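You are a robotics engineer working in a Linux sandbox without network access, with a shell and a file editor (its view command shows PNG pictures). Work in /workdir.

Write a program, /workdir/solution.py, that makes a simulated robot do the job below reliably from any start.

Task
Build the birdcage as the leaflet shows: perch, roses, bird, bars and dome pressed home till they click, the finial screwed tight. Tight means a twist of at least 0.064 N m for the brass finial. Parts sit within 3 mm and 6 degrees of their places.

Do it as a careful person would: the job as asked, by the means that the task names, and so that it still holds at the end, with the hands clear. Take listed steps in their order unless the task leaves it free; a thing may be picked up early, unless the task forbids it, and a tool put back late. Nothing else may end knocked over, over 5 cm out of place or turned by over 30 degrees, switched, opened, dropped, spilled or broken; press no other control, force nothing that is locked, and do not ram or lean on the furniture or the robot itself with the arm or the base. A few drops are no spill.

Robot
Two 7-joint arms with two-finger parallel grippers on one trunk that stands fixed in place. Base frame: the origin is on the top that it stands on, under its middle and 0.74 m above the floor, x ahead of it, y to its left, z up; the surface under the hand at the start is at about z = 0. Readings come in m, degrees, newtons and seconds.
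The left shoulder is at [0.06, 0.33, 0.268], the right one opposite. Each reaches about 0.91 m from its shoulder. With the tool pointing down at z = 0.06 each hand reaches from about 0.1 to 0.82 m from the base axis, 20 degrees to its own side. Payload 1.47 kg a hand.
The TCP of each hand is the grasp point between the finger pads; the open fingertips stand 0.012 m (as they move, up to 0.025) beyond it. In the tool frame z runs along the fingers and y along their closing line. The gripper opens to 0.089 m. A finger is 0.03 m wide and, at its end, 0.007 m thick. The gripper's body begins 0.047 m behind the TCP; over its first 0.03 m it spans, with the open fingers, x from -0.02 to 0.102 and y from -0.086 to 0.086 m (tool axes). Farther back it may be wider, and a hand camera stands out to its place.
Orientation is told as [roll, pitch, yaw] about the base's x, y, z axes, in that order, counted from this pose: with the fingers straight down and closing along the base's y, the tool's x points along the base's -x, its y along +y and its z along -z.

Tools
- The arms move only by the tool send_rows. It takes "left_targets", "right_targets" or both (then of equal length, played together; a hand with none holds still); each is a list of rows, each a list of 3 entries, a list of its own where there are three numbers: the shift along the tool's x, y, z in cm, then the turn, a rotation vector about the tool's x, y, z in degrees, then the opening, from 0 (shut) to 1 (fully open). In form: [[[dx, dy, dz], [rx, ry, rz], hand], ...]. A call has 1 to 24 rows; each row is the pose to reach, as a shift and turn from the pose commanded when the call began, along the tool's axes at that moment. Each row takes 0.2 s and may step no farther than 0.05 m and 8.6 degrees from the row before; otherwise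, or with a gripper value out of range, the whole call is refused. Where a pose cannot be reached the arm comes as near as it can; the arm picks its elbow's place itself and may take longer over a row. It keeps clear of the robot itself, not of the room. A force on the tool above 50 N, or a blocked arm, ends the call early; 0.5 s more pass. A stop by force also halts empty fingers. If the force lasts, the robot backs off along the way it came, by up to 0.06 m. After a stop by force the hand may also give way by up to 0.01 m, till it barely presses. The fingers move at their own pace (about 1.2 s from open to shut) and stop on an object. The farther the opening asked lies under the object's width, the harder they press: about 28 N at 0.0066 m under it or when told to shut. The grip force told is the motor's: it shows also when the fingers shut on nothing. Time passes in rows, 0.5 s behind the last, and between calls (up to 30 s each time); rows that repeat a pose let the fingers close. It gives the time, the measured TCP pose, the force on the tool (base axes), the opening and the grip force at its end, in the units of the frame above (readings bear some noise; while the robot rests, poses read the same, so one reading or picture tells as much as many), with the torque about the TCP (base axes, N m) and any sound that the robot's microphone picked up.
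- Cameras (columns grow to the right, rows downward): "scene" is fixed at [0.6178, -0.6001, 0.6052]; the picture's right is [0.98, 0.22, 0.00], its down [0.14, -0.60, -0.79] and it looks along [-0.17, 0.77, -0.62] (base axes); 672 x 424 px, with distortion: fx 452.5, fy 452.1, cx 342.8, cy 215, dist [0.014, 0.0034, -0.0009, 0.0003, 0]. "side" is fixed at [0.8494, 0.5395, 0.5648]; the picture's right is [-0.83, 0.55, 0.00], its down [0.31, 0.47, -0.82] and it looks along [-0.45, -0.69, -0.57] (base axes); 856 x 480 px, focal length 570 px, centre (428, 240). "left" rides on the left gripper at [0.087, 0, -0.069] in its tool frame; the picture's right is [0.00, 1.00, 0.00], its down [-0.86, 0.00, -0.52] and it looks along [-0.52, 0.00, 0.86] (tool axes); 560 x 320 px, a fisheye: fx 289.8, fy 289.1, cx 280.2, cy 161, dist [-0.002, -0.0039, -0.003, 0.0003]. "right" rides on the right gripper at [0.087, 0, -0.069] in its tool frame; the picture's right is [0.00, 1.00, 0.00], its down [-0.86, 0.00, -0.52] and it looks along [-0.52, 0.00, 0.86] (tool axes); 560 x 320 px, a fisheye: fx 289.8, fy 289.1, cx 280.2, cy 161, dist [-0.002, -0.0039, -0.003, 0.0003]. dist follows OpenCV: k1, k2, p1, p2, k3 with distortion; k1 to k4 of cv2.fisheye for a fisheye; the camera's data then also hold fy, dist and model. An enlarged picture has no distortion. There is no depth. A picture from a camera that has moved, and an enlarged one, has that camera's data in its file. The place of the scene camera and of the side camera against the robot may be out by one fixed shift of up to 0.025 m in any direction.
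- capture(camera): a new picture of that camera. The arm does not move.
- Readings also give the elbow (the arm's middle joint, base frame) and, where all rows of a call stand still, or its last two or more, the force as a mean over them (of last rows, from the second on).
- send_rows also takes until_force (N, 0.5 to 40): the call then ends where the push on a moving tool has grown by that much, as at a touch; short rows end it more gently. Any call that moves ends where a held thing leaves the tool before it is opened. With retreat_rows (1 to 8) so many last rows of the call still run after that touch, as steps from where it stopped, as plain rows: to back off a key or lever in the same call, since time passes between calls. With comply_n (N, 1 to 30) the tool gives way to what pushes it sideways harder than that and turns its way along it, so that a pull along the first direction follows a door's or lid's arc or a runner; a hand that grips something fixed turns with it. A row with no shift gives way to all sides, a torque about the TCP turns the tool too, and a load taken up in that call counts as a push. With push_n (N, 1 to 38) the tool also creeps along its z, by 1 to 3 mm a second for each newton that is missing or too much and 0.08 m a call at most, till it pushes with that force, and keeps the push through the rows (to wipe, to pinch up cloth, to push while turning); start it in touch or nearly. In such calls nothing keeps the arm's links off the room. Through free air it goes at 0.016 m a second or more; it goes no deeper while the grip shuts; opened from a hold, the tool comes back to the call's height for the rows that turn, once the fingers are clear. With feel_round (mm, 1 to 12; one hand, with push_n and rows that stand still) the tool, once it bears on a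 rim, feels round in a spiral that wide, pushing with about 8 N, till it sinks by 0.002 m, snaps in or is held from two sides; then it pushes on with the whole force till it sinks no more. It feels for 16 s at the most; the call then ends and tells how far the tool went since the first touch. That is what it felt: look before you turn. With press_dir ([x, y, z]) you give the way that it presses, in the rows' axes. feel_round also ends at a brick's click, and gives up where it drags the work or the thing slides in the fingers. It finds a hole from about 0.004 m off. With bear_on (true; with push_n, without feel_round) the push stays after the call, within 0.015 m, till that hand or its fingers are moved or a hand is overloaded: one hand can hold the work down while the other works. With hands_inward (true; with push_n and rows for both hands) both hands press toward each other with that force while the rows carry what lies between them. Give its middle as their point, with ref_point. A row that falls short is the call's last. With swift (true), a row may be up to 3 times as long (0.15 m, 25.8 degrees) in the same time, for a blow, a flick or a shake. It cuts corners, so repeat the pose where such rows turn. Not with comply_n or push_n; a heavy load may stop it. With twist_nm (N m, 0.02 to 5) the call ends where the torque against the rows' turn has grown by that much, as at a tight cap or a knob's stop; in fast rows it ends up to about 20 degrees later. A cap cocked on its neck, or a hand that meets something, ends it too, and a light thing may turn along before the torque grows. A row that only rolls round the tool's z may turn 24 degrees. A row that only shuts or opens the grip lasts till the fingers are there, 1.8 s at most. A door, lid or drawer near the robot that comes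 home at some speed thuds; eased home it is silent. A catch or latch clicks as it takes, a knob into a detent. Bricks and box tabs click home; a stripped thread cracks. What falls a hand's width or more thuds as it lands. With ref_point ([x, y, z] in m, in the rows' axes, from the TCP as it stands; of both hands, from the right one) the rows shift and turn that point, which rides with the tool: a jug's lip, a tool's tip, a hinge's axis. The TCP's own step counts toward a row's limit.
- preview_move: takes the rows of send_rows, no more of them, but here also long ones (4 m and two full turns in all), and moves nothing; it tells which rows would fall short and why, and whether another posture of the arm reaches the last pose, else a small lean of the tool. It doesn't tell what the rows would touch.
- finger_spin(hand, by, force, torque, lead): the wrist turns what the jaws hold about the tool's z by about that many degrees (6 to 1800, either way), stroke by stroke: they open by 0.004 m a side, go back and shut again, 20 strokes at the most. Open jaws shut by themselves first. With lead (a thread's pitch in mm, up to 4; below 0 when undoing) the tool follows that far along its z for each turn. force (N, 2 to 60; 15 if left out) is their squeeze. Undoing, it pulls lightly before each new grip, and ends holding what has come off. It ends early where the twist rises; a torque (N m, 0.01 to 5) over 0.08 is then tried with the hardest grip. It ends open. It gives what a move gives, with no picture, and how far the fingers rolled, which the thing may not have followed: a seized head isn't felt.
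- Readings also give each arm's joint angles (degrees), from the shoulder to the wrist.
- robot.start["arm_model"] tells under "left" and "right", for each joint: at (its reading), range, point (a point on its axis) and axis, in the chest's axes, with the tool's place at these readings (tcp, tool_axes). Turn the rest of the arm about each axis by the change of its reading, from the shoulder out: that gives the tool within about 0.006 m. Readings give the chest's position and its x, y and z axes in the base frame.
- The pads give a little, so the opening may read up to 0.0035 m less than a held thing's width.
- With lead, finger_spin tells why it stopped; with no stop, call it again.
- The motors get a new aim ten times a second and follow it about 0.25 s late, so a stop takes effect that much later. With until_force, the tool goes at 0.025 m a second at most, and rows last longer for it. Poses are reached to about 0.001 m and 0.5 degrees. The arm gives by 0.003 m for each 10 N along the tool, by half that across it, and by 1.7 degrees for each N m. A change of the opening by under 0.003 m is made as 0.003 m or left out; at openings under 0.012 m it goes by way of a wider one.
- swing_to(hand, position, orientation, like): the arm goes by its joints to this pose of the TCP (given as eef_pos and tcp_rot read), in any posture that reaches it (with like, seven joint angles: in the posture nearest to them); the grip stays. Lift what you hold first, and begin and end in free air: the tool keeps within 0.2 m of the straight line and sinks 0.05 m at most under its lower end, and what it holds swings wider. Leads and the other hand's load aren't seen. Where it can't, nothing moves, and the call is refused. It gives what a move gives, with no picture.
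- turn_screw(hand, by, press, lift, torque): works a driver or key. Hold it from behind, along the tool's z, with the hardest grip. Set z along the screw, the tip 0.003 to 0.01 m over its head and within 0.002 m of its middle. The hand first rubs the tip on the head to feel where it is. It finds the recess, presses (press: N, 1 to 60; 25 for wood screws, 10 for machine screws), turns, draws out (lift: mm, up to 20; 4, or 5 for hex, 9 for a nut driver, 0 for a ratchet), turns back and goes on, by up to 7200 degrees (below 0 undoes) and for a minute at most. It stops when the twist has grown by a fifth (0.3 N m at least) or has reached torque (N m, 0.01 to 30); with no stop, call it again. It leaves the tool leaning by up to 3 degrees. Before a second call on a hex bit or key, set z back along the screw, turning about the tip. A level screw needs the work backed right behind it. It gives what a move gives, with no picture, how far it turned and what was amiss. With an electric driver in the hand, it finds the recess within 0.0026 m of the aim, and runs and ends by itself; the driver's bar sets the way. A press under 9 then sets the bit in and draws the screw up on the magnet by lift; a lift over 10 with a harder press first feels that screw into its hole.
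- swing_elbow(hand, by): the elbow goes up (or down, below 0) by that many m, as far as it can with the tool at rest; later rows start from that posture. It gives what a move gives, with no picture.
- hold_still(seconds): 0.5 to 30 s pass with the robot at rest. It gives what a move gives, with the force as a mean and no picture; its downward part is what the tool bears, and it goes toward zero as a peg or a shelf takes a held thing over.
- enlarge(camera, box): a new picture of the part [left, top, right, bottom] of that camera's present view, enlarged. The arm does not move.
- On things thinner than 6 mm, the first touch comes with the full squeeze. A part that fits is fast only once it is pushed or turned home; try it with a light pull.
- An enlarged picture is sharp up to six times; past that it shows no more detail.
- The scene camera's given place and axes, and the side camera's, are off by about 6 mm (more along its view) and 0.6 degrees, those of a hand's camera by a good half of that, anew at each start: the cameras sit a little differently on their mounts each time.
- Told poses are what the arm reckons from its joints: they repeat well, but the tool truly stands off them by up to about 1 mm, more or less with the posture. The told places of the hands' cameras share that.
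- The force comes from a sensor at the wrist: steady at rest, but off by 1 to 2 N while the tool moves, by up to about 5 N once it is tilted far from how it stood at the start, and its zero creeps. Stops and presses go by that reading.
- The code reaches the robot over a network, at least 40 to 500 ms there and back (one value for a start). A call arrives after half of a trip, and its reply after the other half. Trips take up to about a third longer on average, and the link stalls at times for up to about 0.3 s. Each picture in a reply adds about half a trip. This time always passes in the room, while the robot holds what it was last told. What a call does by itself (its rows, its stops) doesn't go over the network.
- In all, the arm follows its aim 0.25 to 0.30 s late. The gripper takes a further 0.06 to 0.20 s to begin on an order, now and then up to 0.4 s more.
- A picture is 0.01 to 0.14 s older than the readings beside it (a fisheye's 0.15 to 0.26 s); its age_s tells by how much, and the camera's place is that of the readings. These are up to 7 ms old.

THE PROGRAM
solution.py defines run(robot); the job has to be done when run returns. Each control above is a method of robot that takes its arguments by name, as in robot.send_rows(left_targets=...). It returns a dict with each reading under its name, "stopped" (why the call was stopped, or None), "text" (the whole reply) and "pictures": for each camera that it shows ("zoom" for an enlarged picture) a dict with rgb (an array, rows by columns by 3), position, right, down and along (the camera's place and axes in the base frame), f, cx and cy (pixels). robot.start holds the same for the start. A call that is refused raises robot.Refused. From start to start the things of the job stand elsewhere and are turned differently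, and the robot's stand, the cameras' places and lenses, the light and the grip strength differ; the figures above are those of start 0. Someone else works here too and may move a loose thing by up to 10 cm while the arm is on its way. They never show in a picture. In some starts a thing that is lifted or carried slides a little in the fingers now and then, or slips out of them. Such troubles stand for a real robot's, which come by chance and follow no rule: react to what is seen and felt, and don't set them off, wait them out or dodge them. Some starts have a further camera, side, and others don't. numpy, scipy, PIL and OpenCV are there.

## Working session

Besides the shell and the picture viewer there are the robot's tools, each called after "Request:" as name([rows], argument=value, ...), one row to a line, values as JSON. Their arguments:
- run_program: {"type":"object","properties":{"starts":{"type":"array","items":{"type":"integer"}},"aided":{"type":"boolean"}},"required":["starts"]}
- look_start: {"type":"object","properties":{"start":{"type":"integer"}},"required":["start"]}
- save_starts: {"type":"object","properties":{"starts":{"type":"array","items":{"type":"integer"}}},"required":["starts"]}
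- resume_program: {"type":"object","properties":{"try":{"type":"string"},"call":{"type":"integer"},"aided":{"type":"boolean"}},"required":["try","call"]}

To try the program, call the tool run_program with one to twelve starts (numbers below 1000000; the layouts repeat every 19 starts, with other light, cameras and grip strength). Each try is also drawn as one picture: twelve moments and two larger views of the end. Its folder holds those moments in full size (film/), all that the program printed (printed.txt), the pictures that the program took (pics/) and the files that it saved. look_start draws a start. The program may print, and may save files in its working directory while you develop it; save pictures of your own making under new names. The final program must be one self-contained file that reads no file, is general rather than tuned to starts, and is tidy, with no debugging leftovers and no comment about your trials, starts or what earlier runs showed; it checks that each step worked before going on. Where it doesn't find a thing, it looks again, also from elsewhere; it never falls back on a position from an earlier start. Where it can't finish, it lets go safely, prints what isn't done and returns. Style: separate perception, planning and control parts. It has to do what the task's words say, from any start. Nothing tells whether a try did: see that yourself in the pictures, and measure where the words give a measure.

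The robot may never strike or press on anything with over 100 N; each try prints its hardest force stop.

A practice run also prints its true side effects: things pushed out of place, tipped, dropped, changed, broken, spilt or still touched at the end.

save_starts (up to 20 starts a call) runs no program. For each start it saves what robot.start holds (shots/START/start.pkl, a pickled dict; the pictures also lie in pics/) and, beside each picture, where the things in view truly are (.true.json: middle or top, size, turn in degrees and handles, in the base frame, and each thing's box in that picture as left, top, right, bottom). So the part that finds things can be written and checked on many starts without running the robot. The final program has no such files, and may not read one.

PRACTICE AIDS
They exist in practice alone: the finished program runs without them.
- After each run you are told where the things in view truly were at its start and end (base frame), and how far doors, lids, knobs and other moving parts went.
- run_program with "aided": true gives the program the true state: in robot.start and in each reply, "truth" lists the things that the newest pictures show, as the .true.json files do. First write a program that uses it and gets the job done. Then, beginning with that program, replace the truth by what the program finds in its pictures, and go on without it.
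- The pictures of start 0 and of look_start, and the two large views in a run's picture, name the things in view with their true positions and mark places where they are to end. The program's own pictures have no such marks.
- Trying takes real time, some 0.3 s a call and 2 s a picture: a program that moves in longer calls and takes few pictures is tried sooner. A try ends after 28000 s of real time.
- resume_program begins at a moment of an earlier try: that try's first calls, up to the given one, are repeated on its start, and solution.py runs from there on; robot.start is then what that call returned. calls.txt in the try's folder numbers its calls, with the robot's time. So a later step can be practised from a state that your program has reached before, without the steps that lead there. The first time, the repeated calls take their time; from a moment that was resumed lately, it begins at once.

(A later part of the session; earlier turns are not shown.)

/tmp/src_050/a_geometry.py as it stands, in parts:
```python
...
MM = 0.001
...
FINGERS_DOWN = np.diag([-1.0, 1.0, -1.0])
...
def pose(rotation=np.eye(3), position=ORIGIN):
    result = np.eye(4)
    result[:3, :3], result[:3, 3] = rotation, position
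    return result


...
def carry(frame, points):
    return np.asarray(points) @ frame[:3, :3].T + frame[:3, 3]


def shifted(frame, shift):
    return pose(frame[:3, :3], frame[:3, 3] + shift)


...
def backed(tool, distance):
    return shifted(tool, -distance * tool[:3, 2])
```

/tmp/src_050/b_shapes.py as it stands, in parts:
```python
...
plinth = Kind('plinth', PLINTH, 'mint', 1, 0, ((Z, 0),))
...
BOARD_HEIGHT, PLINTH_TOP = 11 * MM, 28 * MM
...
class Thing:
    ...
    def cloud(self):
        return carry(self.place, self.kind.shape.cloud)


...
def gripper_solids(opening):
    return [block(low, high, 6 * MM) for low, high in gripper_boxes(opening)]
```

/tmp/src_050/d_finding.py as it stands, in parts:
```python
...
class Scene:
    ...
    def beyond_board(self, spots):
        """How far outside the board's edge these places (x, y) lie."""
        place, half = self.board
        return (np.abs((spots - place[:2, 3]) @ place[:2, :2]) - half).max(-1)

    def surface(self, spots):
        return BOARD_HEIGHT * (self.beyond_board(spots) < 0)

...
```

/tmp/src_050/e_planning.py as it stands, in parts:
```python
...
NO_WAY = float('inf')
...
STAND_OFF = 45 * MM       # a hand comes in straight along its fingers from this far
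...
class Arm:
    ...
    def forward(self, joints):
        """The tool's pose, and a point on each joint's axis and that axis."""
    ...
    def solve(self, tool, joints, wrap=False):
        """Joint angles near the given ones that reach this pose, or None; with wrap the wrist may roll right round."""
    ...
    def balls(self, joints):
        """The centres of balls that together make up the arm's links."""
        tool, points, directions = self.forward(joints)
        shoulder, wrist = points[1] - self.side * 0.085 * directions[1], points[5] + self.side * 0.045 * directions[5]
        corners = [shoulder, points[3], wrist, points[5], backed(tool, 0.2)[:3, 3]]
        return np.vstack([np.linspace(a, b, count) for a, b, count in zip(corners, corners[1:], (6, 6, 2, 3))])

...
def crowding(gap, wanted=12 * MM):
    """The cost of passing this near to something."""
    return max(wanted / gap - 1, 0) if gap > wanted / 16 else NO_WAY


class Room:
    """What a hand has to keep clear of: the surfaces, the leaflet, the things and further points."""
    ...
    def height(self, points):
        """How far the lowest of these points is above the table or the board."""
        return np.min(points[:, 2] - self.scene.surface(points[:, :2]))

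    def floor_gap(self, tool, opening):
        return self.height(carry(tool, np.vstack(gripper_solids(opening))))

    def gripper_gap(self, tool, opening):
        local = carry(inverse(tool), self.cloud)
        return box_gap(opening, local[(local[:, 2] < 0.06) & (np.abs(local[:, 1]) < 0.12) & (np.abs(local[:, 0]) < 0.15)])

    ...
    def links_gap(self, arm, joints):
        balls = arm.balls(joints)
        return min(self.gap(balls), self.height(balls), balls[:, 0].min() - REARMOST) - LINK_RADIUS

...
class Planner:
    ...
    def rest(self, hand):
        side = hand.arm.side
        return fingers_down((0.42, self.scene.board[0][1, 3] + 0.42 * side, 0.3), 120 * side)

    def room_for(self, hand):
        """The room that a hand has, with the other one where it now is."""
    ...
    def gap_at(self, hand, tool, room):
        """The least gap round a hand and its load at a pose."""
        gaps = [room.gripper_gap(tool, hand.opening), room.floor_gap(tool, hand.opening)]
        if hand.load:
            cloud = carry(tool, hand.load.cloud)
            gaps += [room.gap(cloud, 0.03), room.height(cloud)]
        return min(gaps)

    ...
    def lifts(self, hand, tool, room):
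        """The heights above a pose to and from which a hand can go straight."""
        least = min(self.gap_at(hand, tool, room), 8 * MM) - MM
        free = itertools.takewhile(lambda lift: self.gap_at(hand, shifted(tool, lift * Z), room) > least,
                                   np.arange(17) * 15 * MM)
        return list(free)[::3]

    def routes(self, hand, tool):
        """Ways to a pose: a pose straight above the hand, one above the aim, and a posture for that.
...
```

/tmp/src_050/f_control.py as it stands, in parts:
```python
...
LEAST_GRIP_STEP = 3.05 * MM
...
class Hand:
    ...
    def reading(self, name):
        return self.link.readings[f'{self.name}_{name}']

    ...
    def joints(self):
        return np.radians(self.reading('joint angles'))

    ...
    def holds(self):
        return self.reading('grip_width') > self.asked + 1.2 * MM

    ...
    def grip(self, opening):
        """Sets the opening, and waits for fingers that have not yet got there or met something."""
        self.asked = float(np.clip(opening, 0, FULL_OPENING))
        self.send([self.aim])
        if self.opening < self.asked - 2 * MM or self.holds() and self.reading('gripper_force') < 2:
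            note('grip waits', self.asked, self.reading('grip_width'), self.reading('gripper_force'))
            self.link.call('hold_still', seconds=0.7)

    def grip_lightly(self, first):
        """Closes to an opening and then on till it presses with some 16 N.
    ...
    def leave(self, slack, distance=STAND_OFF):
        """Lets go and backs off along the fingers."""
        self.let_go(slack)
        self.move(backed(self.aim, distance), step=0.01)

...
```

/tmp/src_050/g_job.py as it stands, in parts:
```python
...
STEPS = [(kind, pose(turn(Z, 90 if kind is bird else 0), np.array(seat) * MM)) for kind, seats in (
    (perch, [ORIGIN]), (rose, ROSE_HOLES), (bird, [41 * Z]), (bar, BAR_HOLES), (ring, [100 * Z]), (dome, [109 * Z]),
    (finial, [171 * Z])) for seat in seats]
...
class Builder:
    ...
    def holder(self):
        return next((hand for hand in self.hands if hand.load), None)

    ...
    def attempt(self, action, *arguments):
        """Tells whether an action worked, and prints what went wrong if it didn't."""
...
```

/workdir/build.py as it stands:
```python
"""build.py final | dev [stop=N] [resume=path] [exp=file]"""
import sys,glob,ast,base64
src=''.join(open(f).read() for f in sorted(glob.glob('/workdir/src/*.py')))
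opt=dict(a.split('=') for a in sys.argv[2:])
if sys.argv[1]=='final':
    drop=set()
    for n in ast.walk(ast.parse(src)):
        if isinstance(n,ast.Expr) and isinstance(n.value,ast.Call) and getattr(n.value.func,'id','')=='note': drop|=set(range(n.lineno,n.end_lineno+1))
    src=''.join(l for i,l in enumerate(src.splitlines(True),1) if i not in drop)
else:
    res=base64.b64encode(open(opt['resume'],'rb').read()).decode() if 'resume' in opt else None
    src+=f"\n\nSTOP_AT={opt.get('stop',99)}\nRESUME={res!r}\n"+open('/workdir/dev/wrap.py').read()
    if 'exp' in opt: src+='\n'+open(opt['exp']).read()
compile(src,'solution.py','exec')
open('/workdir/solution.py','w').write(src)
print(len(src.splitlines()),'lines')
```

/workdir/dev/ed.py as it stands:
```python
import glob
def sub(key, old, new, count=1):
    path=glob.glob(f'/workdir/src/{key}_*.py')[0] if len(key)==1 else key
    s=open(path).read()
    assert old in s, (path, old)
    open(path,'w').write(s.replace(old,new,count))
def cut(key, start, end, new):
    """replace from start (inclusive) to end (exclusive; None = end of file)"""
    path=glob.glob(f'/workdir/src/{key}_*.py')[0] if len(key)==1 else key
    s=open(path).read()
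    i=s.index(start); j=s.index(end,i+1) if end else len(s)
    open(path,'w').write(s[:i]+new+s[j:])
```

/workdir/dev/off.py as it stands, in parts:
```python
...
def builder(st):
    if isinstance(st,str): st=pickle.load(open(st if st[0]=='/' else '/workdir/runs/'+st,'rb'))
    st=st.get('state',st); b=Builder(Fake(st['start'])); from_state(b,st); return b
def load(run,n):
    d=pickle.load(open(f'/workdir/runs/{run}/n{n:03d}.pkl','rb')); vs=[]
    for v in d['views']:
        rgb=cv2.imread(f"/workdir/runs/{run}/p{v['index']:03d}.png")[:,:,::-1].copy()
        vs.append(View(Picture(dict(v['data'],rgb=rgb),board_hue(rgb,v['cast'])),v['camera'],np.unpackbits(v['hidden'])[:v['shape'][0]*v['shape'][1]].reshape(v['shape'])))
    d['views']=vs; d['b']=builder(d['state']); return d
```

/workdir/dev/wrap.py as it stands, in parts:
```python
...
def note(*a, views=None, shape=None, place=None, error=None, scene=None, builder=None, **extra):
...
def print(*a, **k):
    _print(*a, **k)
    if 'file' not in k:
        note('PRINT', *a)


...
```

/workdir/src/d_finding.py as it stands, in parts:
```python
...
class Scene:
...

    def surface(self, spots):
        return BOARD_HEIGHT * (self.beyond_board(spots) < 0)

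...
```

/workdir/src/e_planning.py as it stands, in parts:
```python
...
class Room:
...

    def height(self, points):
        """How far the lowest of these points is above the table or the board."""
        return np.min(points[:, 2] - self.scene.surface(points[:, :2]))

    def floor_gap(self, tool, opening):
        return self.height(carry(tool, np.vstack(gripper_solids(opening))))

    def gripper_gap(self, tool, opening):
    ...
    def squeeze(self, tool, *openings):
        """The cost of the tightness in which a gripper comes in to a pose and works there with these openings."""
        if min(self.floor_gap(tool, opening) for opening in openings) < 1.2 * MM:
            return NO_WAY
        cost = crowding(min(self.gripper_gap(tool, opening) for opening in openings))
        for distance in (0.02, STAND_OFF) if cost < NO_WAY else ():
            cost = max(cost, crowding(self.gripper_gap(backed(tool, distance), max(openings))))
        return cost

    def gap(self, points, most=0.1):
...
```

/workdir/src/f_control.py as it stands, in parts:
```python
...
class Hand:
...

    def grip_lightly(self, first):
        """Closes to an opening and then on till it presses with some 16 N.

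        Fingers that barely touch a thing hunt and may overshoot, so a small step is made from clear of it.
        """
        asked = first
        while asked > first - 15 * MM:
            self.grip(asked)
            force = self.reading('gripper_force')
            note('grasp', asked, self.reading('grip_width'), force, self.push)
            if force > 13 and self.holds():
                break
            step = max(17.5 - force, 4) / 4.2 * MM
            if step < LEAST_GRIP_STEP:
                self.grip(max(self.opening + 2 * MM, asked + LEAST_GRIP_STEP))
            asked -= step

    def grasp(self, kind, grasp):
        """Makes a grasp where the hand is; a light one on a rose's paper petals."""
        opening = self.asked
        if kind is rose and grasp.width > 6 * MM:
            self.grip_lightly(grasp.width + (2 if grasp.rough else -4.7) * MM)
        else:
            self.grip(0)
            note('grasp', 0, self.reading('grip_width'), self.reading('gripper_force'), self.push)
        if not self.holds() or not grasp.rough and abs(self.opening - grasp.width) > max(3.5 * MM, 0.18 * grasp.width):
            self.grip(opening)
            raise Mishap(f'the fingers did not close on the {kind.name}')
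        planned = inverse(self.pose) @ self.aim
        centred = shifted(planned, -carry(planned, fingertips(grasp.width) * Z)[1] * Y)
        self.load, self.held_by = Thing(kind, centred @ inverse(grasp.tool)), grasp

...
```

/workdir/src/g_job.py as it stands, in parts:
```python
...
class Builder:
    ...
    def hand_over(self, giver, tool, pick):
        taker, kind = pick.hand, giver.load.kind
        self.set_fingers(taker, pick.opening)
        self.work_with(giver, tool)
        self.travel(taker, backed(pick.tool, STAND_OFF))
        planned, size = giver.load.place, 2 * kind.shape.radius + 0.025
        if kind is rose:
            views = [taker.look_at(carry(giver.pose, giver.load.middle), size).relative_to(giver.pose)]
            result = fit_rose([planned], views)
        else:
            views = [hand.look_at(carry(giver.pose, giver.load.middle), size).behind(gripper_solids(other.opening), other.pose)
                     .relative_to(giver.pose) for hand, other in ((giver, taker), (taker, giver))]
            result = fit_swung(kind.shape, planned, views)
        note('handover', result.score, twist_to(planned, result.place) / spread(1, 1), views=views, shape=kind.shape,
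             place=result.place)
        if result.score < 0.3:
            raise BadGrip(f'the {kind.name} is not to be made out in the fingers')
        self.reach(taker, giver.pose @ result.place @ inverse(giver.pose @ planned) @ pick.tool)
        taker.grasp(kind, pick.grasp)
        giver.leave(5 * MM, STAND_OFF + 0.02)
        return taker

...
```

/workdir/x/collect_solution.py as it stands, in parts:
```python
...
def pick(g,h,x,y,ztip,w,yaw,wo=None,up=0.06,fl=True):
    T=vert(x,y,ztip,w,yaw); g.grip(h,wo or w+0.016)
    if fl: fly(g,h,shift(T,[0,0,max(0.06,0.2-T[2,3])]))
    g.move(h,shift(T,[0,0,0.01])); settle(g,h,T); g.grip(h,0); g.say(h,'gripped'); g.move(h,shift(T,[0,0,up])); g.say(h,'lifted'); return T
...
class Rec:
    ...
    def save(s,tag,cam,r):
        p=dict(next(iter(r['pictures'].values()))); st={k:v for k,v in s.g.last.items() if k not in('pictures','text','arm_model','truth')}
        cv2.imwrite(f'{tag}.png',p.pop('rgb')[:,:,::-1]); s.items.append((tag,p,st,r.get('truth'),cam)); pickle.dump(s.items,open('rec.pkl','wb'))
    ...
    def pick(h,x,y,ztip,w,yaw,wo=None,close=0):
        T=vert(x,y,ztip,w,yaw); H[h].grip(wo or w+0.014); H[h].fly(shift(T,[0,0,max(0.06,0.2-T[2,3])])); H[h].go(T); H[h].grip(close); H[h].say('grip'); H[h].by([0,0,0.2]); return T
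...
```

```bash
cd /workdir && W=190 ./L 050_start166 262 345; grep -n "route\|way" runs/050_start166/log.txt | tail -5; python3 - <<'EOF'
import pickle,glob
for r in ('050_start161','050_start166'):
    f=sorted(glob.glob(f'/workdir/runs/{r}/state_*.pkl'))[-2]
    st=pickle.load(open(f,'rb')); print(f, st['scene']['board'], st['scene']['leaflet'])
EOF
```

```text
 271 442.6 63 gauge bird 0.9437288 [ 1.08 0.21 0.8 -0.33 1.23 2.96] [ 0.0052 -0.0106 0.0198 0. 0. 0. ] [022]
 278 453.9 65 sight 0.9873468 [-0.0051 0.0131 -0.2745 0.3117 0.1031 0.0106] [023]
 278 453.9 65 ready
 280 458.9 65 peck [0. 0. 0.] 4.36 [-0.8 0.8 3.4] [ 0.23 -0.46 4.64]
 283 462.7 65 peck [0. 0. 0.] -1.64 [-0.3 0.2 0.5] [ 0.23 -0.16 10.64]
 286 466.5 65 peck [0.6 0. 0. ] -2.04 [-0.7 0.3 0.4] [ 0.63 -0.06 11.04]
 289 471.0 65 peck [-0.6 0. 0. ] 4.06 [-0.9 1.2 4.4] [-0.57 -0.26 4.94]
 292 475.4 65 peck [0.3 0.5196 0. ] 4.26 [-0.7 1.1 4.2] [ 0.43 -0.06 4.74]
 295 478.9 65 peck [-0.3 -0.5196 0. ] -2.44 [ 0. -0.1 0.3] [-0.07 -0.86 11.44]
 298 483.4 65 peck [-0.3 0.5196 0. ] 4.26 [-0.8 1. 3.7] [0.43 0.24 4.74]
 301 486.9 65 peck [ 0.3 -0.5196 0. ] -2.84 [-0.5 0.6 0.6] [ 0.23 -1.16 11.84]
 304 490.4 65 peck [1.3 0. 0. ] -3.04 [0. 0.1 0.5] [ 1.13 -0.36 12.04]
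 307 495.3 65 peck [-1.3 0. 0. ] 4.06 [-0.8 0.9 1.2] [-1.27 -0.66 4.94]
 310 498.7 65 peck [0.65 1.13 0. ] -2.64 [-0.4 0.1 0.2] [ 0.83 0.24 11.64]
 313 502.1 65 peck [-0.65 -1.13 0. ] -3.04 [ 0. -0.1 0.2] [-0.07 -1.46 12.04]
 316 506.6 65 peck [-0.65 1.13 0. ] 4.26 [0.3 0. 4. ] [-0.37 0.04 4.74]
 319 510.1 65 peck [ 0.65 -1.13 0. ] -2.64 [-0.3 0.2 0.6] [ 1.03 -1.46 11.64]
 321 511.8 65 
 321 511.8 65 PRINT The bird did not find its seat.
 321 511.8 65 step 3
 332 528.8 66 gauge bird 0.9437271 [-0.03 -0.02 2.89 -0.41 -1.34 3.12] [ 0.0012 -0.0101 0.0175 0.0001 0. 0. ] [024]
 339 539.7 67 sight 0.9882569 [ 0.247 -0.632 0.0274 0.0668 -0.0434 -0.0382] [025]
 339 539.7 67 ready
 341 544.5 67 peck [0. 0. 0.] 1.294 [-0.2 0.6 0. ] [ 0.03 -0.28 7.71]
 344 549.0 67 peck [0. 0. 0.] 5.994 [ 0. -0.1 0. ] [0.13 0.02 3.01]
 345 550.1 68 press [-0.1 -0.2 0.5] [ 0.3 -0.1 -1. 0.0113 -0.0994 0.0002]
639: 922 1401.8   118 route right [ 0.5253 -0.0708  0.225 ] [ 0.42 -0.42  0.3 ] [ 0.42 -0.42  0.3 ] [ 37. -29. -41. 125. -19.  79. -56.]
640: 923 1405.8   118 route left [0.52   0.0142 0.1804] [ 0.379  -0.0004  0.3063] [ 0.379  -0.0004  0.2613] [ 61.  -4. -14. 109.  -1.  75. 137.]
641: 927 1410.4   118 route left [ 0.379  -0.0004  0.2613] [ 0.3798 -0.0016  0.2613] [ 0.3798 -0.0016  0.2613] [ 61.  -3. -15. 115.  -1.  68.  47.]
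673:1034 1661.0   121 PRINT The left hand has no way to its aim.
674:1034 1661.0   121 way out left [-22.39 -38.78   4.48]
/workdir/runs/050_start161/state_0963.pkl (array([[1.00000000e+00, 0.00000000e+00, 0.00000000e+00, 4.30999935e-01],
       [0.00000000e+00, 1.00000000e+00, 0.00000000e+00, 9.99987125e-04],
       [0.00000000e+00, 0.00000000e+00, 1.00000000e+00, 0.00000000e+00],
       [0.00000000e+00, 0.00000000e+00, 0.00000000e+00, 1.00000000e+00]]), array([0.13999997, 0.32999995])) ((np.float64(0.010416666666666666), np.float64(0.2588541666666667)), np.float64(-0.2099999999999998), np.float64(0.20800000000000057))
/workdir/runs/050_start166/state_0897.pkl (array([[ 3.49659023e-03, -9.99993887e-01,  0.00000000e+00,
         4.29573536e-01],
       [ 9.99993887e-01,  3.49659023e-03,  0.00000000e+00,
         2.24411488e-05],
       [ 0.00000000e+00,  0.00000000e+00,  1.00000000e+00,
         0.00000000e+00],
       [ 0.00000000e+00,  0.00000000e+00,  0.00000000e+00,
         1.00000000e+00]]), array([0.32943159, 0.14050967])) ((np.float64(-0.014598540145985401), np.float64(0.26044525547445263)), np.float64(-0.16799999999999976), np.float64(0.2500000000000006))
```

```bash
cd /workdir && ls runs/050_start161/n07[4-9]* runs/050_start161/n08[01]*; cat dev/cat.py; python3 dev/cat.py 050_start161 75 78 81; cat dev/off.py
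```

```text
runs/050_start161/n074.pkl
runs/050_start161/n074_inspect.jpg
runs/050_start161/n075.pkl
runs/050_start161/n075_inspect.jpg
runs/050_start161/n076.pkl
runs/050_start161/n076_inspect.jpg
runs/050_start161/n077.pkl
runs/050_start161/n077_inspect.jpg
runs/050_start161/n078.pkl
runs/050_start161/n078_inspect.jpg
runs/050_start161/n079.pkl
runs/050_start161/n079_survey.jpg
runs/050_start161/n080.pkl
runs/050_start161/n080_inspect.jpg
runs/050_start161/n081.pkl
runs/050_start161/n081_inspect.jpg
"""cat.py RUN n1 n2 .. : note overlays side by side -> v/a.png"""
import sys,glob
from PIL import Image
ims=[Image.open(glob.glob(f'/workdir/runs/{sys.argv[1]}/n{int(n):03d}_*.jpg')[0]) for n in sys.argv[2:]]
H=330; W=Image.new('RGB',(1400,2000)); x=y=0
for i in ims:
    i.thumbnail((1400,H))
    if x+i.size[0]>1400: x=0;y+=H+4
    W.paste(i,(x,y)); x+=i.size[0]+4
W.crop((0,0,1400,y+H)).save('/workdir/v/a.png')
"""offline: rebuild a Builder from a state or note dump"""
exec(open("/workdir/dev/lib.py").read())
STOP_AT=99; RESUME=None; _p=print
exec(open('/workdir/dev/wrap.py').read()); print=_p
class Fake:
    Refused=Exception
    def __init__(s,start): s.start=start
def builder(st):
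    if isinstance(st,str): st=pickle.load(open(st if st[0]=='/' else '/workdir/runs/'+st,'rb'))
    st=st.get('state',st); b=Builder(Fake(st['start'])); from_state(b,st); return b
def load(run,n):
    d=pickle.load(open(f'/workdir/runs/{run}/n{n:03d}.pkl','rb')); vs=[]
    for v in d['views']:
        rgb=cv2.imread(f"/workdir/runs/{run}/p{v['index']:03d}.png")[:,:,::-1].copy()
        vs.append(View(Picture(dict(v['data'],rgb=rgb),board_hue(rgb,v['cast'])),v['camera'],np.unpackbits(v['hidden'])[:v['shape'][0]*v['shape'][1]].reshape(v['shape'])))
    d['views']=vs; d['b']=builder(d['state']); return d
```

View /workdir/v/a.png

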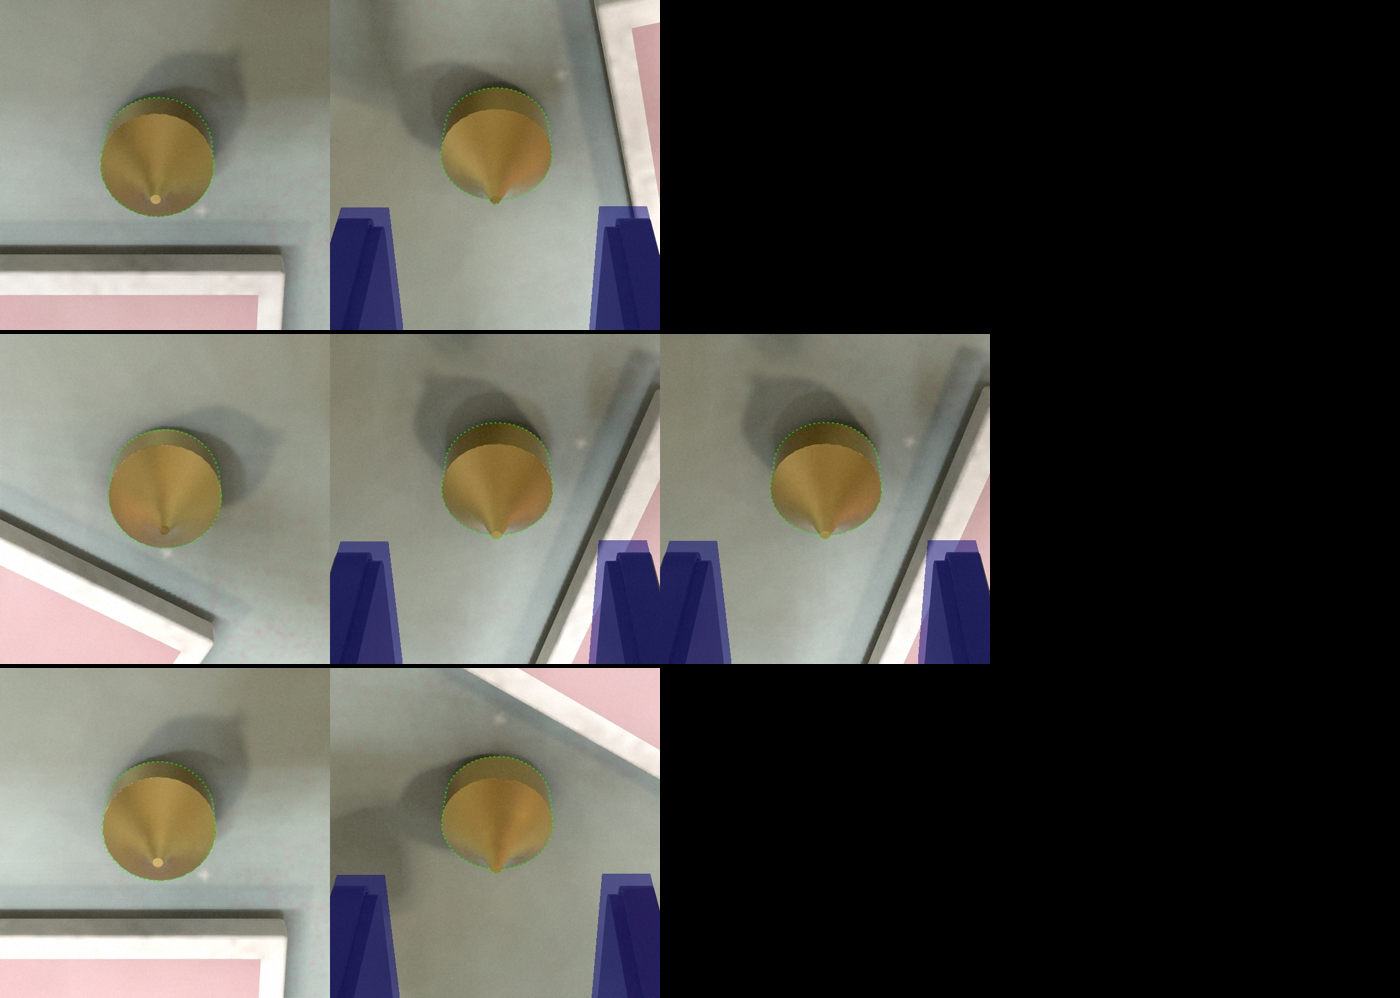

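```bash
cd /workdir && python3 - <<'EOF'
exec(open("/workdir/dev/off.py").read())
for n in (75,78,81):
    d=load('050_start161',n); b=d['b']; h=b.hands[1]
    print(n, h.pose[:3,3], 'y axis',h.pose[:3,1].round(2), np.degrees(h.joints).round())
    tool=backed(h.pose,-STAND_OFF); room=Room(b.scene,[finial])
    c=carry(tool,np.vstack(gripper_solids(0.036))); c=c[c[:,2]<0.012]
    print('  max x of low pts',c[:,0].max(), 'floor gap',room.floor_gap(tool,0.036),'gap',room.gripper_gap(tool,0.036),'links',room.links_gap(h.arm,h.arm.solve(tool,h.joints)))
    print([(t.kind.name,(t.middle/MM).round()) for t in b.scene.loose if np.linalg.norm(t.middle-tool[:3,3])<0.12])
EOF
```

```text
75 [0.2632 0.3012 0.0744] y axis [ 0.97 -0.23  0.  ] [74. 48. -2. 72.  2. 60. -6.]
  max x of low pts 0.29072367817804834 floor gap 0.0031580420707364183 gap 0.03 links 0.011927593334475094
[('finial', array([263., 302.,  14.])), ('stand', array([345., 217.,  18.])), ('stand', array([345., 262.,  18.]))]
78 [0.2629 0.3011 0.074 ] y axis [0.97 0.26 0.  ] [ 74.  48.  -3.  73.   2.  60. -34.]
  max x of low pts 0.29079171829942235 floor gap 0.0027878960884945014 gap 0.03 links 0.012285090121920528
[('finial', array([263., 301.,  14.])), ('stand', array([345., 217.,  18.])), ('stand', array([345., 262.,  18.]))]
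81 [0.2634 0.3014 0.0742] y axis [ 0.53 -0.85 -0.  ] [74. 48. -2. 72.  2. 60. 39.]
  max x of low pts 0.2894886567779986 floor gap 0.004790117853608281 gap 0.03 links 0.011594355512642582
[('finial', array([263., 301.,  14.])), ('stand', array([345., 261.,  18.])), ('stand', array([345., 216.,  18.]))]
```

```bash
cd /workdir && ls runs/050_start166/state_09*; W=150 ./L 050_start166 925 1035 | grep -v "tighten\|grasp"; python3 - <<'EOF'
exec(open("/workdir/dev/off.py").read())
f=sorted(glob.glob('/workdir/runs/050_start166/state_09*'))[-1]
b=builder(f); h=b.hands[0]; print(np.degrees(h.joints).round(), np.degrees(h.arm.low).round(), np.degrees(h.arm.high).round(), h.arm.roll_sense)
print([(t.kind.name,round(t.score,2),(t.middle/MM).round()) for t in b.scene.loose if t.kind is not stand])
h.load=None; b.scene.built.append(Thing(*STEPS[14]))
j=h.joints.copy()
for roll in (-135,-110,-60,0,60,110,135):
    j[6]=np.radians(roll); T=h.arm.forward(j)[0]; T[:3,3]=(0.3801,-0.0013,0.2283+0.045)
    jj=h.arm.solve(T,j)
    b.link.readings=dict(b.link.readings); R=b.link.readings
    R['left_eef_pos']=T[:3,3].tolist(); R['left_tcp_rot']=Rotation.from_matrix(T[:3,:3]@FINGERS_DOWN).as_euler('xyz',degrees=True); R['left_joint angles']=np.degrees(jj); R['left_grip_width']=0.0295
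    h.aim=T; room=b.plan.room_for(h)
    print(roll, b.plan.gap_at(h,T,room), room.links_gap(h.arm,jj), b.plan.lifts(h,T,room), len(list(b.plan.routes(h,b.plan.rest(h)))))
EOF
```

```text
runs/050_start166/state_0930.pkl
 930 1414.4 120 sight 0.6222293 [ 0.3627 -0.3136 0.4102 -0.1234 -0.1238 -0.3213] [073]
 930 1414.4 120 ready
 934 1425.1 120 start 6.826 [-0.1 0.5 0.8]
 938 1437.2 120 stroke 1 False [-0.5 0.9 6.5] 1 5.826 -135.4
 949 1465.5 120 stroke 2 False [-0.9 1.3 6.5] 0.9 6.626 -135.3
 960 1493.7 120 stroke 3 False [-1. -0.1 6.8] 1 5.626 -135.7
 971 1522.5 120 stroke 4 False [-1.4 0.6 6.9] 1.1 4.126 -135.7
 982 1550.1 120 stroke 5 False [-1.1 -0.1 6.7] 1.1 3.926 -136
 993 1578.3 120 stroke 6 False [-0.9 0.2 6.7] 1.1 2.826 -135.7
1004 1605.7 120 stroke 7 False [-0.5 -0.1 7.3] 1 2.426 -135.9
1015 1633.3 121 send_rows stopped in row 15 (left hand): the torque grew by the amount asked; the commanded pose is now the measured one [] 
1015 1633.3 121 stroke 8 True [0. 0.4 0.9] 0.8 1.726 -127
1034 1661.0 121 
1034 1661.0 121 PRINT The left hand has no way to its aim.
1034 1661.0 121 way out left [-22.39 -38.78 4.48]
1035 1664.3 121 PRINT The birdcage is built.
1035 1664.3 121 PRINT built 15 time 1664 cpu 121 MB 454
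[ 64.  -3. -17. 115.  -1.  68.  47.] [-169. -110. -169.    3. -169.  -89. -169.] [169. 112. 169. 175. 169. 172. 169.] -1.0
[]
-135 0.02632315931414449 0.04677783939003405 [np.float64(0.0), np.float64(0.045), np.float64(0.09), np.float64(0.135), np.float64(0.18), np.float64(0.225)] 8
-110 0.02620466943684238 0.04677732714875425 [np.float64(0.0), np.float64(0.045), np.float64(0.09), np.float64(0.135), np.float64(0.18), np.float64(0.225)] 8
-60 0.02587992500924639 0.046775828643074085 [np.float64(0.0), np.float64(0.045), np.float64(0.09), np.float64(0.135), np.float64(0.18), np.float64(0.225)] 8
0 0.026139687385924325 0.046774511438933145 [np.float64(0.0), np.float64(0.045), np.float64(0.09), np.float64(0.135), np.float64(0.18), np.float64(0.225)] 8
60 0.026247183570739494 0.04677492843621604 [np.float64(0.0), np.float64(0.045), np.float64(0.09), np.float64(0.135), np.float64(0.18), np.float64(0.225)] 8
110 0.025877853617505314 0.046776350376053155 [np.float64(0.0), np.float64(0.045), np.float64(0.09), np.float64(0.135), np.float64(0.18), np.float64(0.225)] 8
135 0.025957148865827086 0.04677710438493718 [np.float64(0.0), np.float64(0.045), np.float64(0.09), np.float64(0.135), np.float64(0.18), np.float64(0.225)] 8
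```

```bash
cd /workdir && tail -5 runs/050_start166/calls.txt | cut -c1-400; ls runs/050_start166/film | tail -4; python3 -c "
from PIL import Image
im=Image.open('/workdir/runs/050_start166/film.png'); print(im.size); w,h=im.size
im=im.crop((0,int(h*0.55),w,h)); im.thumbnail((1400,900)); im.save('/workdir/v/a.png')"
```

```text
1031 1656.6 s send_rows
1032 1657.8 s send_rows
1033 1659.4 s send_rows
1034 1661.0 s send_rows
1035 1664.3 s send_rows
08_984s.png
09_1211s.png
10_1414s.png
11_1664s.png
(1280, 1000)
```

View /workdir/v/a.png

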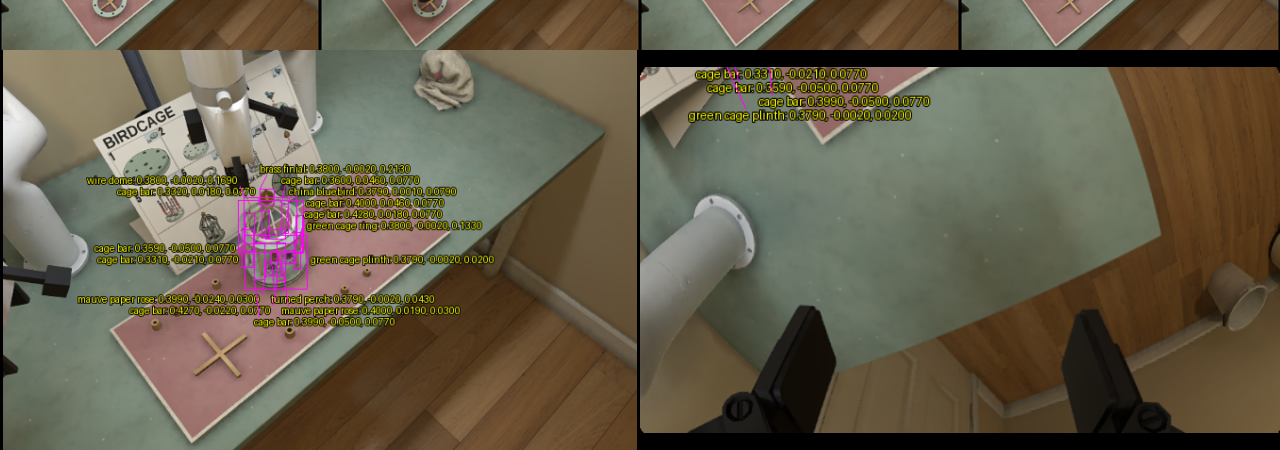

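```bash
cd /workdir && PYTHONPATH=dev python3 - <<'EOF'
from ed import *
sub('f','''    def grip_lightly(self, first):
        """Closes to an opening and then on till it presses with some 16 N.
''','''    def grip_lightly(self, first, enough):
        """Closes to an opening and, if it doesn't press with enough newtons there, on till it does with some 16.
''')
sub('f',"if force > 13 and self.holds():","if force > enough and self.holds():")
sub('f','''    def grasp(self, kind, grasp):
        """Makes a grasp where the hand is; a light one on a rose's paper petals."""''','''    def firm_up(self):
        if self.reading('gripper_force') < 9:
            self.grip(self.asked - LEAST_GRIP_STEP)
            note('firmed', self.asked, self.reading('grip_width'), self.reading('gripper_force'))

    def grasp(self, kind, grasp, shared=False):
        """Makes a grasp where the hand is: a light one on a rose's paper petals, the more so if it is held by the stem too."""''')
sub('f',"self.grip_lightly(grasp.width + (2 if grasp.rough else -4.7) * MM)","self.grip_lightly(grasp.width + (2 if grasp.rough else -4.7) * MM, 3 if shared else 13)")
sub('g','''        taker.grasp(kind, pick.grasp)
        giver.leave(5 * MM, STAND_OFF + 0.02)
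''','''        taker.grasp(kind, pick.grasp, shared=True)
        giver.leave(5 * MM, STAND_OFF + 0.02)
        taker.firm_up()
''')
sub('d','''    def surface(self, spots):
        return BOARD_HEIGHT * (self.beyond_board(spots) < 0)''','''    def surface(self, spots, margin=0.0):
        return BOARD_HEIGHT * (self.beyond_board(spots) < margin)''')
sub('e','''    def height(self, points):
        """How far the lowest of these points is above the table or the board."""
        return np.min(points[:, 2] - self.scene.surface(points[:, :2]))

    def floor_gap(self, tool, opening):
        return self.height(carry(tool, np.vstack(gripper_solids(opening))))
''','''    def height(self, points, margin=0.0):
        """How far the lowest of these points is above the table, or the board with a margin round it."""
        return np.min(points[:, 2] - self.scene.surface(points[:, :2], margin))

    def floor_gap(self, tool, opening, margin=0.0):
        return self.height(carry(tool, np.vstack(gripper_solids(opening))), margin)
''')
sub('e','''            cost = max(cost, crowding(self.gripper_gap(backed(tool, distance), max(openings))))
        return cost
''','''            cost = max(cost, crowding(self.gripper_gap(backed(tool, distance), max(openings))))
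        return cost + 6 * (cost < NO_WAY and self.floor_gap(tool, max(openings), 3 * MM) < 0)
''')
EOF
cat > dev/x6.py <<'EOF'
def experiment(b):
    hand = b.holder(); kind, seat = STEPS[len(b.scene.built)]
    goal = (b.scene.plinth.place @ seat)[:3, 3]
    tool = shifted(hand.aim, goal - carry(hand.aim, hand.load.place[:3, 3]))
    relax = Hand.relax
    def told(self):
        relax(self)
        room = b.plan.room_for(self)
        note('joints', np.degrees(self.joints), room.links_gap(self.arm, self.joints), self.arm.balls(self.joints)[:, 0].min())
    Hand.relax = told
    b.attempt(b.screw_on, hand, tool)
    b.scene.built.append(Thing(kind, seat))
    for i in range(3):
        room = b.plan.room_for(hand)
        note('end', np.degrees(hand.joints), b.plan.gap_at(hand, hand.pose, room), room.links_gap(hand.arm, hand.joints), builder=b)
        if b.attempt(b.park, hand): break
EOF
python3 build.py dev resume=runs/050_start166/state_0930.pkl exp=dev/x6.py
```

```text
2498 lines
```

Request:
resume_program(try="050_start166", call=930)

```text
start 166: the program ran to its end; ended at 1673 s after 108 calls; force stops 0; side effects: none; picture: runs/053_start166/film.png
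truly, at the start (base frame, m): green cage ring middle [0.475, -0.205, 0.024], turned 90.0 degrees; turned perch middle [0.314, -0.105, 0.019], turned 82.0 degrees; china bluebird middle [0.532, -0.05, 0.022], turned 122.0 degrees; mauve paper rose middle [0.565, 0.195, 0.022], turned 89.0 degrees; mauve paper rose middle [0.562, 0.131, 0.022], turned 153.0 degrees; cage bar middle [0.345, -0.125, 0.076], turned 90.0 degrees; cage bar middle [0.345, -0.17, 0.076], turned 90.0 degrees; cage bar middle [0.345, -0.215, 0.076], turned 90.0 degrees; cage bar middle [0.345, -0.26, 0.076], turned 90.0 degrees; cage bar middle [0.345, 0.125, 0.076], turned 90.0 degrees; cage bar middle [0.345, 0.17, 0.076], turned 90.0 degrees; cage bar middle [0.345, 0.215, 0.076], turned 90.0 degrees; cage bar middle [0.345, 0.26, 0.076], turned 90.0 degrees; wire dome middle [0.46, 0.205, 0.05], turned 90.0 degrees; brass finial middle [0.421, 0.312, 0.025], turned 34.0 degrees; green cage plinth middle [0.38, 0.0, 0.02], turned 90.0 degrees
truly, at the end (base frame, m): green cage ring middle [0.38, -0.001, 0.133], turned -179.0 degrees; turned perch middle [0.38, -0.001, 0.043], turned 99.0 degrees; china bluebird middle [0.38, 0.002, 0.079], turned 92.0 degrees; mauve paper rose middle [0.4, 0.02, 0.03], turned 148.0 degrees; mauve paper rose middle [0.401, -0.022, 0.03], turned 106.0 degrees; cage bar middle [0.429, -0.02, 0.077], turned 15.0 degrees; cage bar middle [0.333, -0.022, 0.077], turned 119.0 degrees; cage bar middle [0.428, 0.02, 0.077], turned -147.0 degrees; cage bar middle [0.332, 0.018, 0.077], turned 0.0 degrees; cage bar middle [0.361, -0.049, 0.077], turned -163.0 degrees; cage bar middle [0.399, 0.048, 0.077], turned 24.0 degrees; cage bar middle [0.359, 0.047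, 0.077], turned 109.0 degrees; cage bar middle [0.401, -0.049, 0.077], turned 125.0 degrees; wire dome middle [0.38, -0.001, 0.169], turned -44.0 degrees; brass finial middle [0.38, -0.001, 0.213], turned 140.0 degrees
The left hand has no way to its aim.
The left hand has no way to its aim.
built 15 time 1673 cpu 4 MB 123
```

```bash
cd /workdir && W=170 ./L 053_start166 | grep -v "tighten\|grasp"
```

```text
 0 0.0 1 limits (-1, -1) (-1, -1) (-1, -1) 4.12.0
 934 1423.3 1 start 6.729 [0. 0.6 0.8]
 938 1435.4 1 stroke 1 False [-0.7 1. 6.6] 0.9 5.829 -135.2
 939 1436.6 1 joints [ 54.6 -2.1 -8.3 118.4 -0.5 63.4 -135.2] 0.03581 -0.009488
 949 1463.4 1 stroke 2 False [-1.5 0.2 6.6] 0.9 6.029 -135.5
 950 1464.6 1 joints [ 43.8 -2.1 2.4 118.4 -0.1 63.5 -135.4] 0.02211 0.0009666
 960 1491.2 2 stroke 3 False [-1.7 -0.2 6.6] 0.7 6.029 -135.9
 961 1492.4 2 joints [ 37. -2. 9. 118.3 0.3 63.6 -135.9] 0.01315 0.008645
 971 1519.2 2 stroke 4 False [-1.6 -0.3 6.4] 1.1 5.129 -136.1
 972 1520.2 2 joints [ 32.5 -2.1 13.4 118.5 0.5 63.5 -136.2] 0.007106 0.01413
 982 1547.3 2 stroke 5 False [ 0. -0.9 5.6] 0.9 4.229 -136.3
 983 1548.5 2 joints [ 29.5 -1.9 16.5 118.4 0.6 63.3 -136.3] 0.003029 0.01794
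 993 1575.8 2 stroke 6 False [-2.6 1.6 7.7] 1 3.529 -136.4
 994 1577.0 2 joints [ 27.5 -2.1 18.3 118.7 0.8 63.1 -136.5] 0.0002921 0.02055
1004 1604.0 2 stroke 7 False [-0.7 -1.1 6.7] 0.8 3.229 -136.3
1005 1605.3 2 joints [ 26.4 -2. 19.4 118.6 0.7 63.2 -136.5] -0.001219 0.02201
1015 1632.0 2 send_rows stopped in row 15 (left hand): the torque grew by the amount asked; the commanded pose is now the measured one [] 
1015 1632.0 2 stroke 8 True [0.1 0. 1.5] 0.7 2.929 -127.7
1015 1632.0 2 joints [ 25.4 -1.9 20.4 118.6 0.6 63.2 -127.7] -0.002596 0.02334
1032 1656.2 2 joints [ 21.2 -2.3 24.4 119.4 0.9 62.2 112.2] -0.008414 0.02906
1034 1659.5 2 end [ 21. -4.3 24.1 113.9 1.7 69.5 111.5] 0.02632 -0.008692
1034 1659.5 2 
1034 1659.5 2 PRINT The left hand has no way to its aim.
1034 1659.5 3 way out left [-22.39 -38.78 4.48]
1035 1662.8 3 end [ 23.7 -1.2 27.3 110.1 0.4 70.5 117.8] 0.03 -0.004945
1035 1662.8 3 
1035 1662.8 3 PRINT The left hand has no way to its aim.
1035 1662.8 3 way out left [-22.39 -38.78 4.48]
1036 1666.2 4 end [ 26.6 2.5 30.1 105.5 -1.6 71.8 124.2] 0.03 -0.0009441
1038 1673.3 4 PRINT built 15 time 1673 cpu 4 MB 123
```

```bash
cd /workdir && ls runs/053_start166/film; python3 - <<'EOF'
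exec(open("/workdir/dev/off.py").read())
b=builder('053_start166/state_1034.pkl'); h=b.hands[0]; room=b.plan.room_for(h)
balls=h.arm.balls(h.joints); d,i=room.tree.query(balls); k=d.argmin(); print(k,balls[k],room.cloud[i[k]],d[k]); print(balls.round(3)[:7]); print(b.scene.leaflet)
import glob
from PIL import Image
fs=sorted(glob.glob('/workdir/runs/053_start166/film/*.png')); ims=[Image.open(f) for f in (fs[0],fs[-2])]
W=Image.new('RGB',(1400,ims[0].size[1]))
for n,im in enumerate(ims): W.paste(im,(700*n,0))
W.save('/workdir/v/a.png')
EOF
grep -l "no way to its aim" runs/0{36,42,50}_start*/log.txt; grep -h "stroke 1 \|route" runs/050_start157/log.txt | tail -8; for f in runs/0{42,50}_start*/log.txt; do grep "route" $f | tail -2 | head -1 | sed 's/.*\] \[//' | tr '\n' ' '; python3 -c "
import pickle,glob,sys
s=sorted(glob.glob('${f%log.txt}state_*.pkl'))[-1]; l=pickle.load(open(s,'rb'))['scene']['leaflet']; print('${f:5:13}',round(l[1],3),round(l[2],3))"; done
```

```text
00_0s.png
01_49s.png
02_110s.png
03_177s.png
04_276s.png
05_424s.png
06_580s.png
07_796s.png
08_984s.png
09_1211s.png
10_1414s.png
11_1673s.png
0 [0.0293 0.2506 0.2679] [0.0706 0.25   0.27  ] 0.04130780693862808
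[[0.029 0.251 0.268]
 [0.039 0.261 0.327]
 [0.048 0.271 0.386]
 [0.057 0.281 0.445]
 [0.067 0.291 0.505]
 [0.076 0.301 0.564]
 [0.076 0.301 0.564]]
(array([-0.0146,  0.2604]), np.float64(-0.16799999999999976), np.float64(0.2500000000000006))
runs/036_start135/log.txt
runs/042_start147/log.txt
runs/042_start155/log.txt
runs/050_start166/log.txt
 852 1390.1   138 route right [ 0.52   -0.0142  0.1804] [ 0.52   -0.0142  0.1804] [ 0.52   -0.0142  0.1804] [  49.   13.  -23.  114.   38.   48. -137.]
 854 1391.3   138 route right [ 0.52   -0.0142  0.1804] [ 0.52   -0.0142  0.1804] [ 0.52   -0.0142  0.1804] [ 49.  13. -23. 114.  38.  48. -37.]
 857 1395.6   138 route right [ 0.52   -0.0142  0.1804] [ 0.52   -0.0142  0.1804] [ 0.52   -0.0142  0.1804] [ 49.  13. -23. 114.  38.  48.  63.]
 860 1399.9   139 route left [0.5164 0.0711 0.2268] [0.42  0.419 0.3  ] [0.42  0.419 0.3  ] [ 37. -29. -40. 125. -19.  79. -56.]
 861 1404.0   139 route right [ 0.52   -0.0142  0.1804] [0.3771 0.0014 0.3072] [0.3771 0.0014 0.2622] [ 61.  -4. -14. 109.  -2.  75.  32.]
 865 1408.0   139 route right [0.3771 0.0014 0.2622] [0.3776 0.002  0.2622] [0.3776 0.002  0.2622] [ 61.  -3. -14. 114.  -1.  69. 122.]
 878 1443.2   141 stroke 1 False [-0.1  0.6  6.9] 0.9 4.175 134.6
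 970 1666.2   142 route right [0.3799 0.0018 0.275 ] [ 0.42  -0.421  0.3  ] [ 0.42  -0.421  0.3  ] [ 36. -29. -41. 125. -19.  79. -56.]
 61.  -3. -14. 114.  -1.  69.  34.] 042_start145/ -0.218 0.202
  61.   -4.  -15.  115.   -0.   68. -149.] 042_start146/ -0.21 0.212
 61.  -4. -14. 108.  -1.  76. -29.] 042_start147/ -0.168 0.252
  61.   -3.  -15.  115.   -1.   68. -149.] 042_start148/ -0.22 0.198
 57. -17. -19. 127.  -5.  69.  85.] 042_start149/ -0.242 0.176
 61.  -4. -14. 115.  -1.  68. 137.] 042_start150/ -0.238 0.18
 61.  -3. -14. 115.  -1.  69. -26.] 042_start151/ -0.228 0.188
 60.  -2. -16. 113.   3.  71.  43.] 042_start152/ -0.21 0.208
  61.   -4.  -15.  115.   -0.   68. -102.] 042_start153/ -0.25 0.168
 61.  -3. -15. 114.  -0.  69. 151.] 042_start154/ -0.224 0.192
 61.  -3. -14. 115.  -1.  69. -27.] 042_start155/ -0.208 0.208
 61.  -4. -14. 115.  -1.  68.  46.] 042_start156/ -0.204 0.212
 61.  -3. -14. 114.  -1.  69. 122.] 050_start157/ -0.224 0.194
  61.   -4.  -15.  115.    0.   68. -136.] 050_start158/ -0.226 0.192
 61.  -4. -14. 115.  -1.  68. -28.] 050_start159/ -0.204 0.214
 61.  -3. -14. 114.  -1.  69. 151.] 050_start160/ -0.216 0.204
 61.  -3. -14. 114.  -1.  69.  92.] 050_start161/ -0.21 0.208
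  61.   -3.  -14.  115.   -0.   68. -134.] 050_start162/ -0.216 0.204
  61.   -4.  -14.  115.   -1.   68. -148.] 050_start163/ -0.202 0.218
 61.  -3. -15. 115.  -1.  68.  18.] 050_start164/ -0.216 0.204
 61.  -3. -15. 115.  -1.  69. -29.] 050_start165/ -0.208 0.208
 61.  -4. -14. 109.  -1.  75. 137.] 050_start166/ -0.168 0.25
 61.  -3. -15. 115.  -1.  69. -29.] 050_start167/ -0.22 0.198
 57. -17. -19. 128.  -6.  69.  56.] 050_start168/ -0.244 0.174
```

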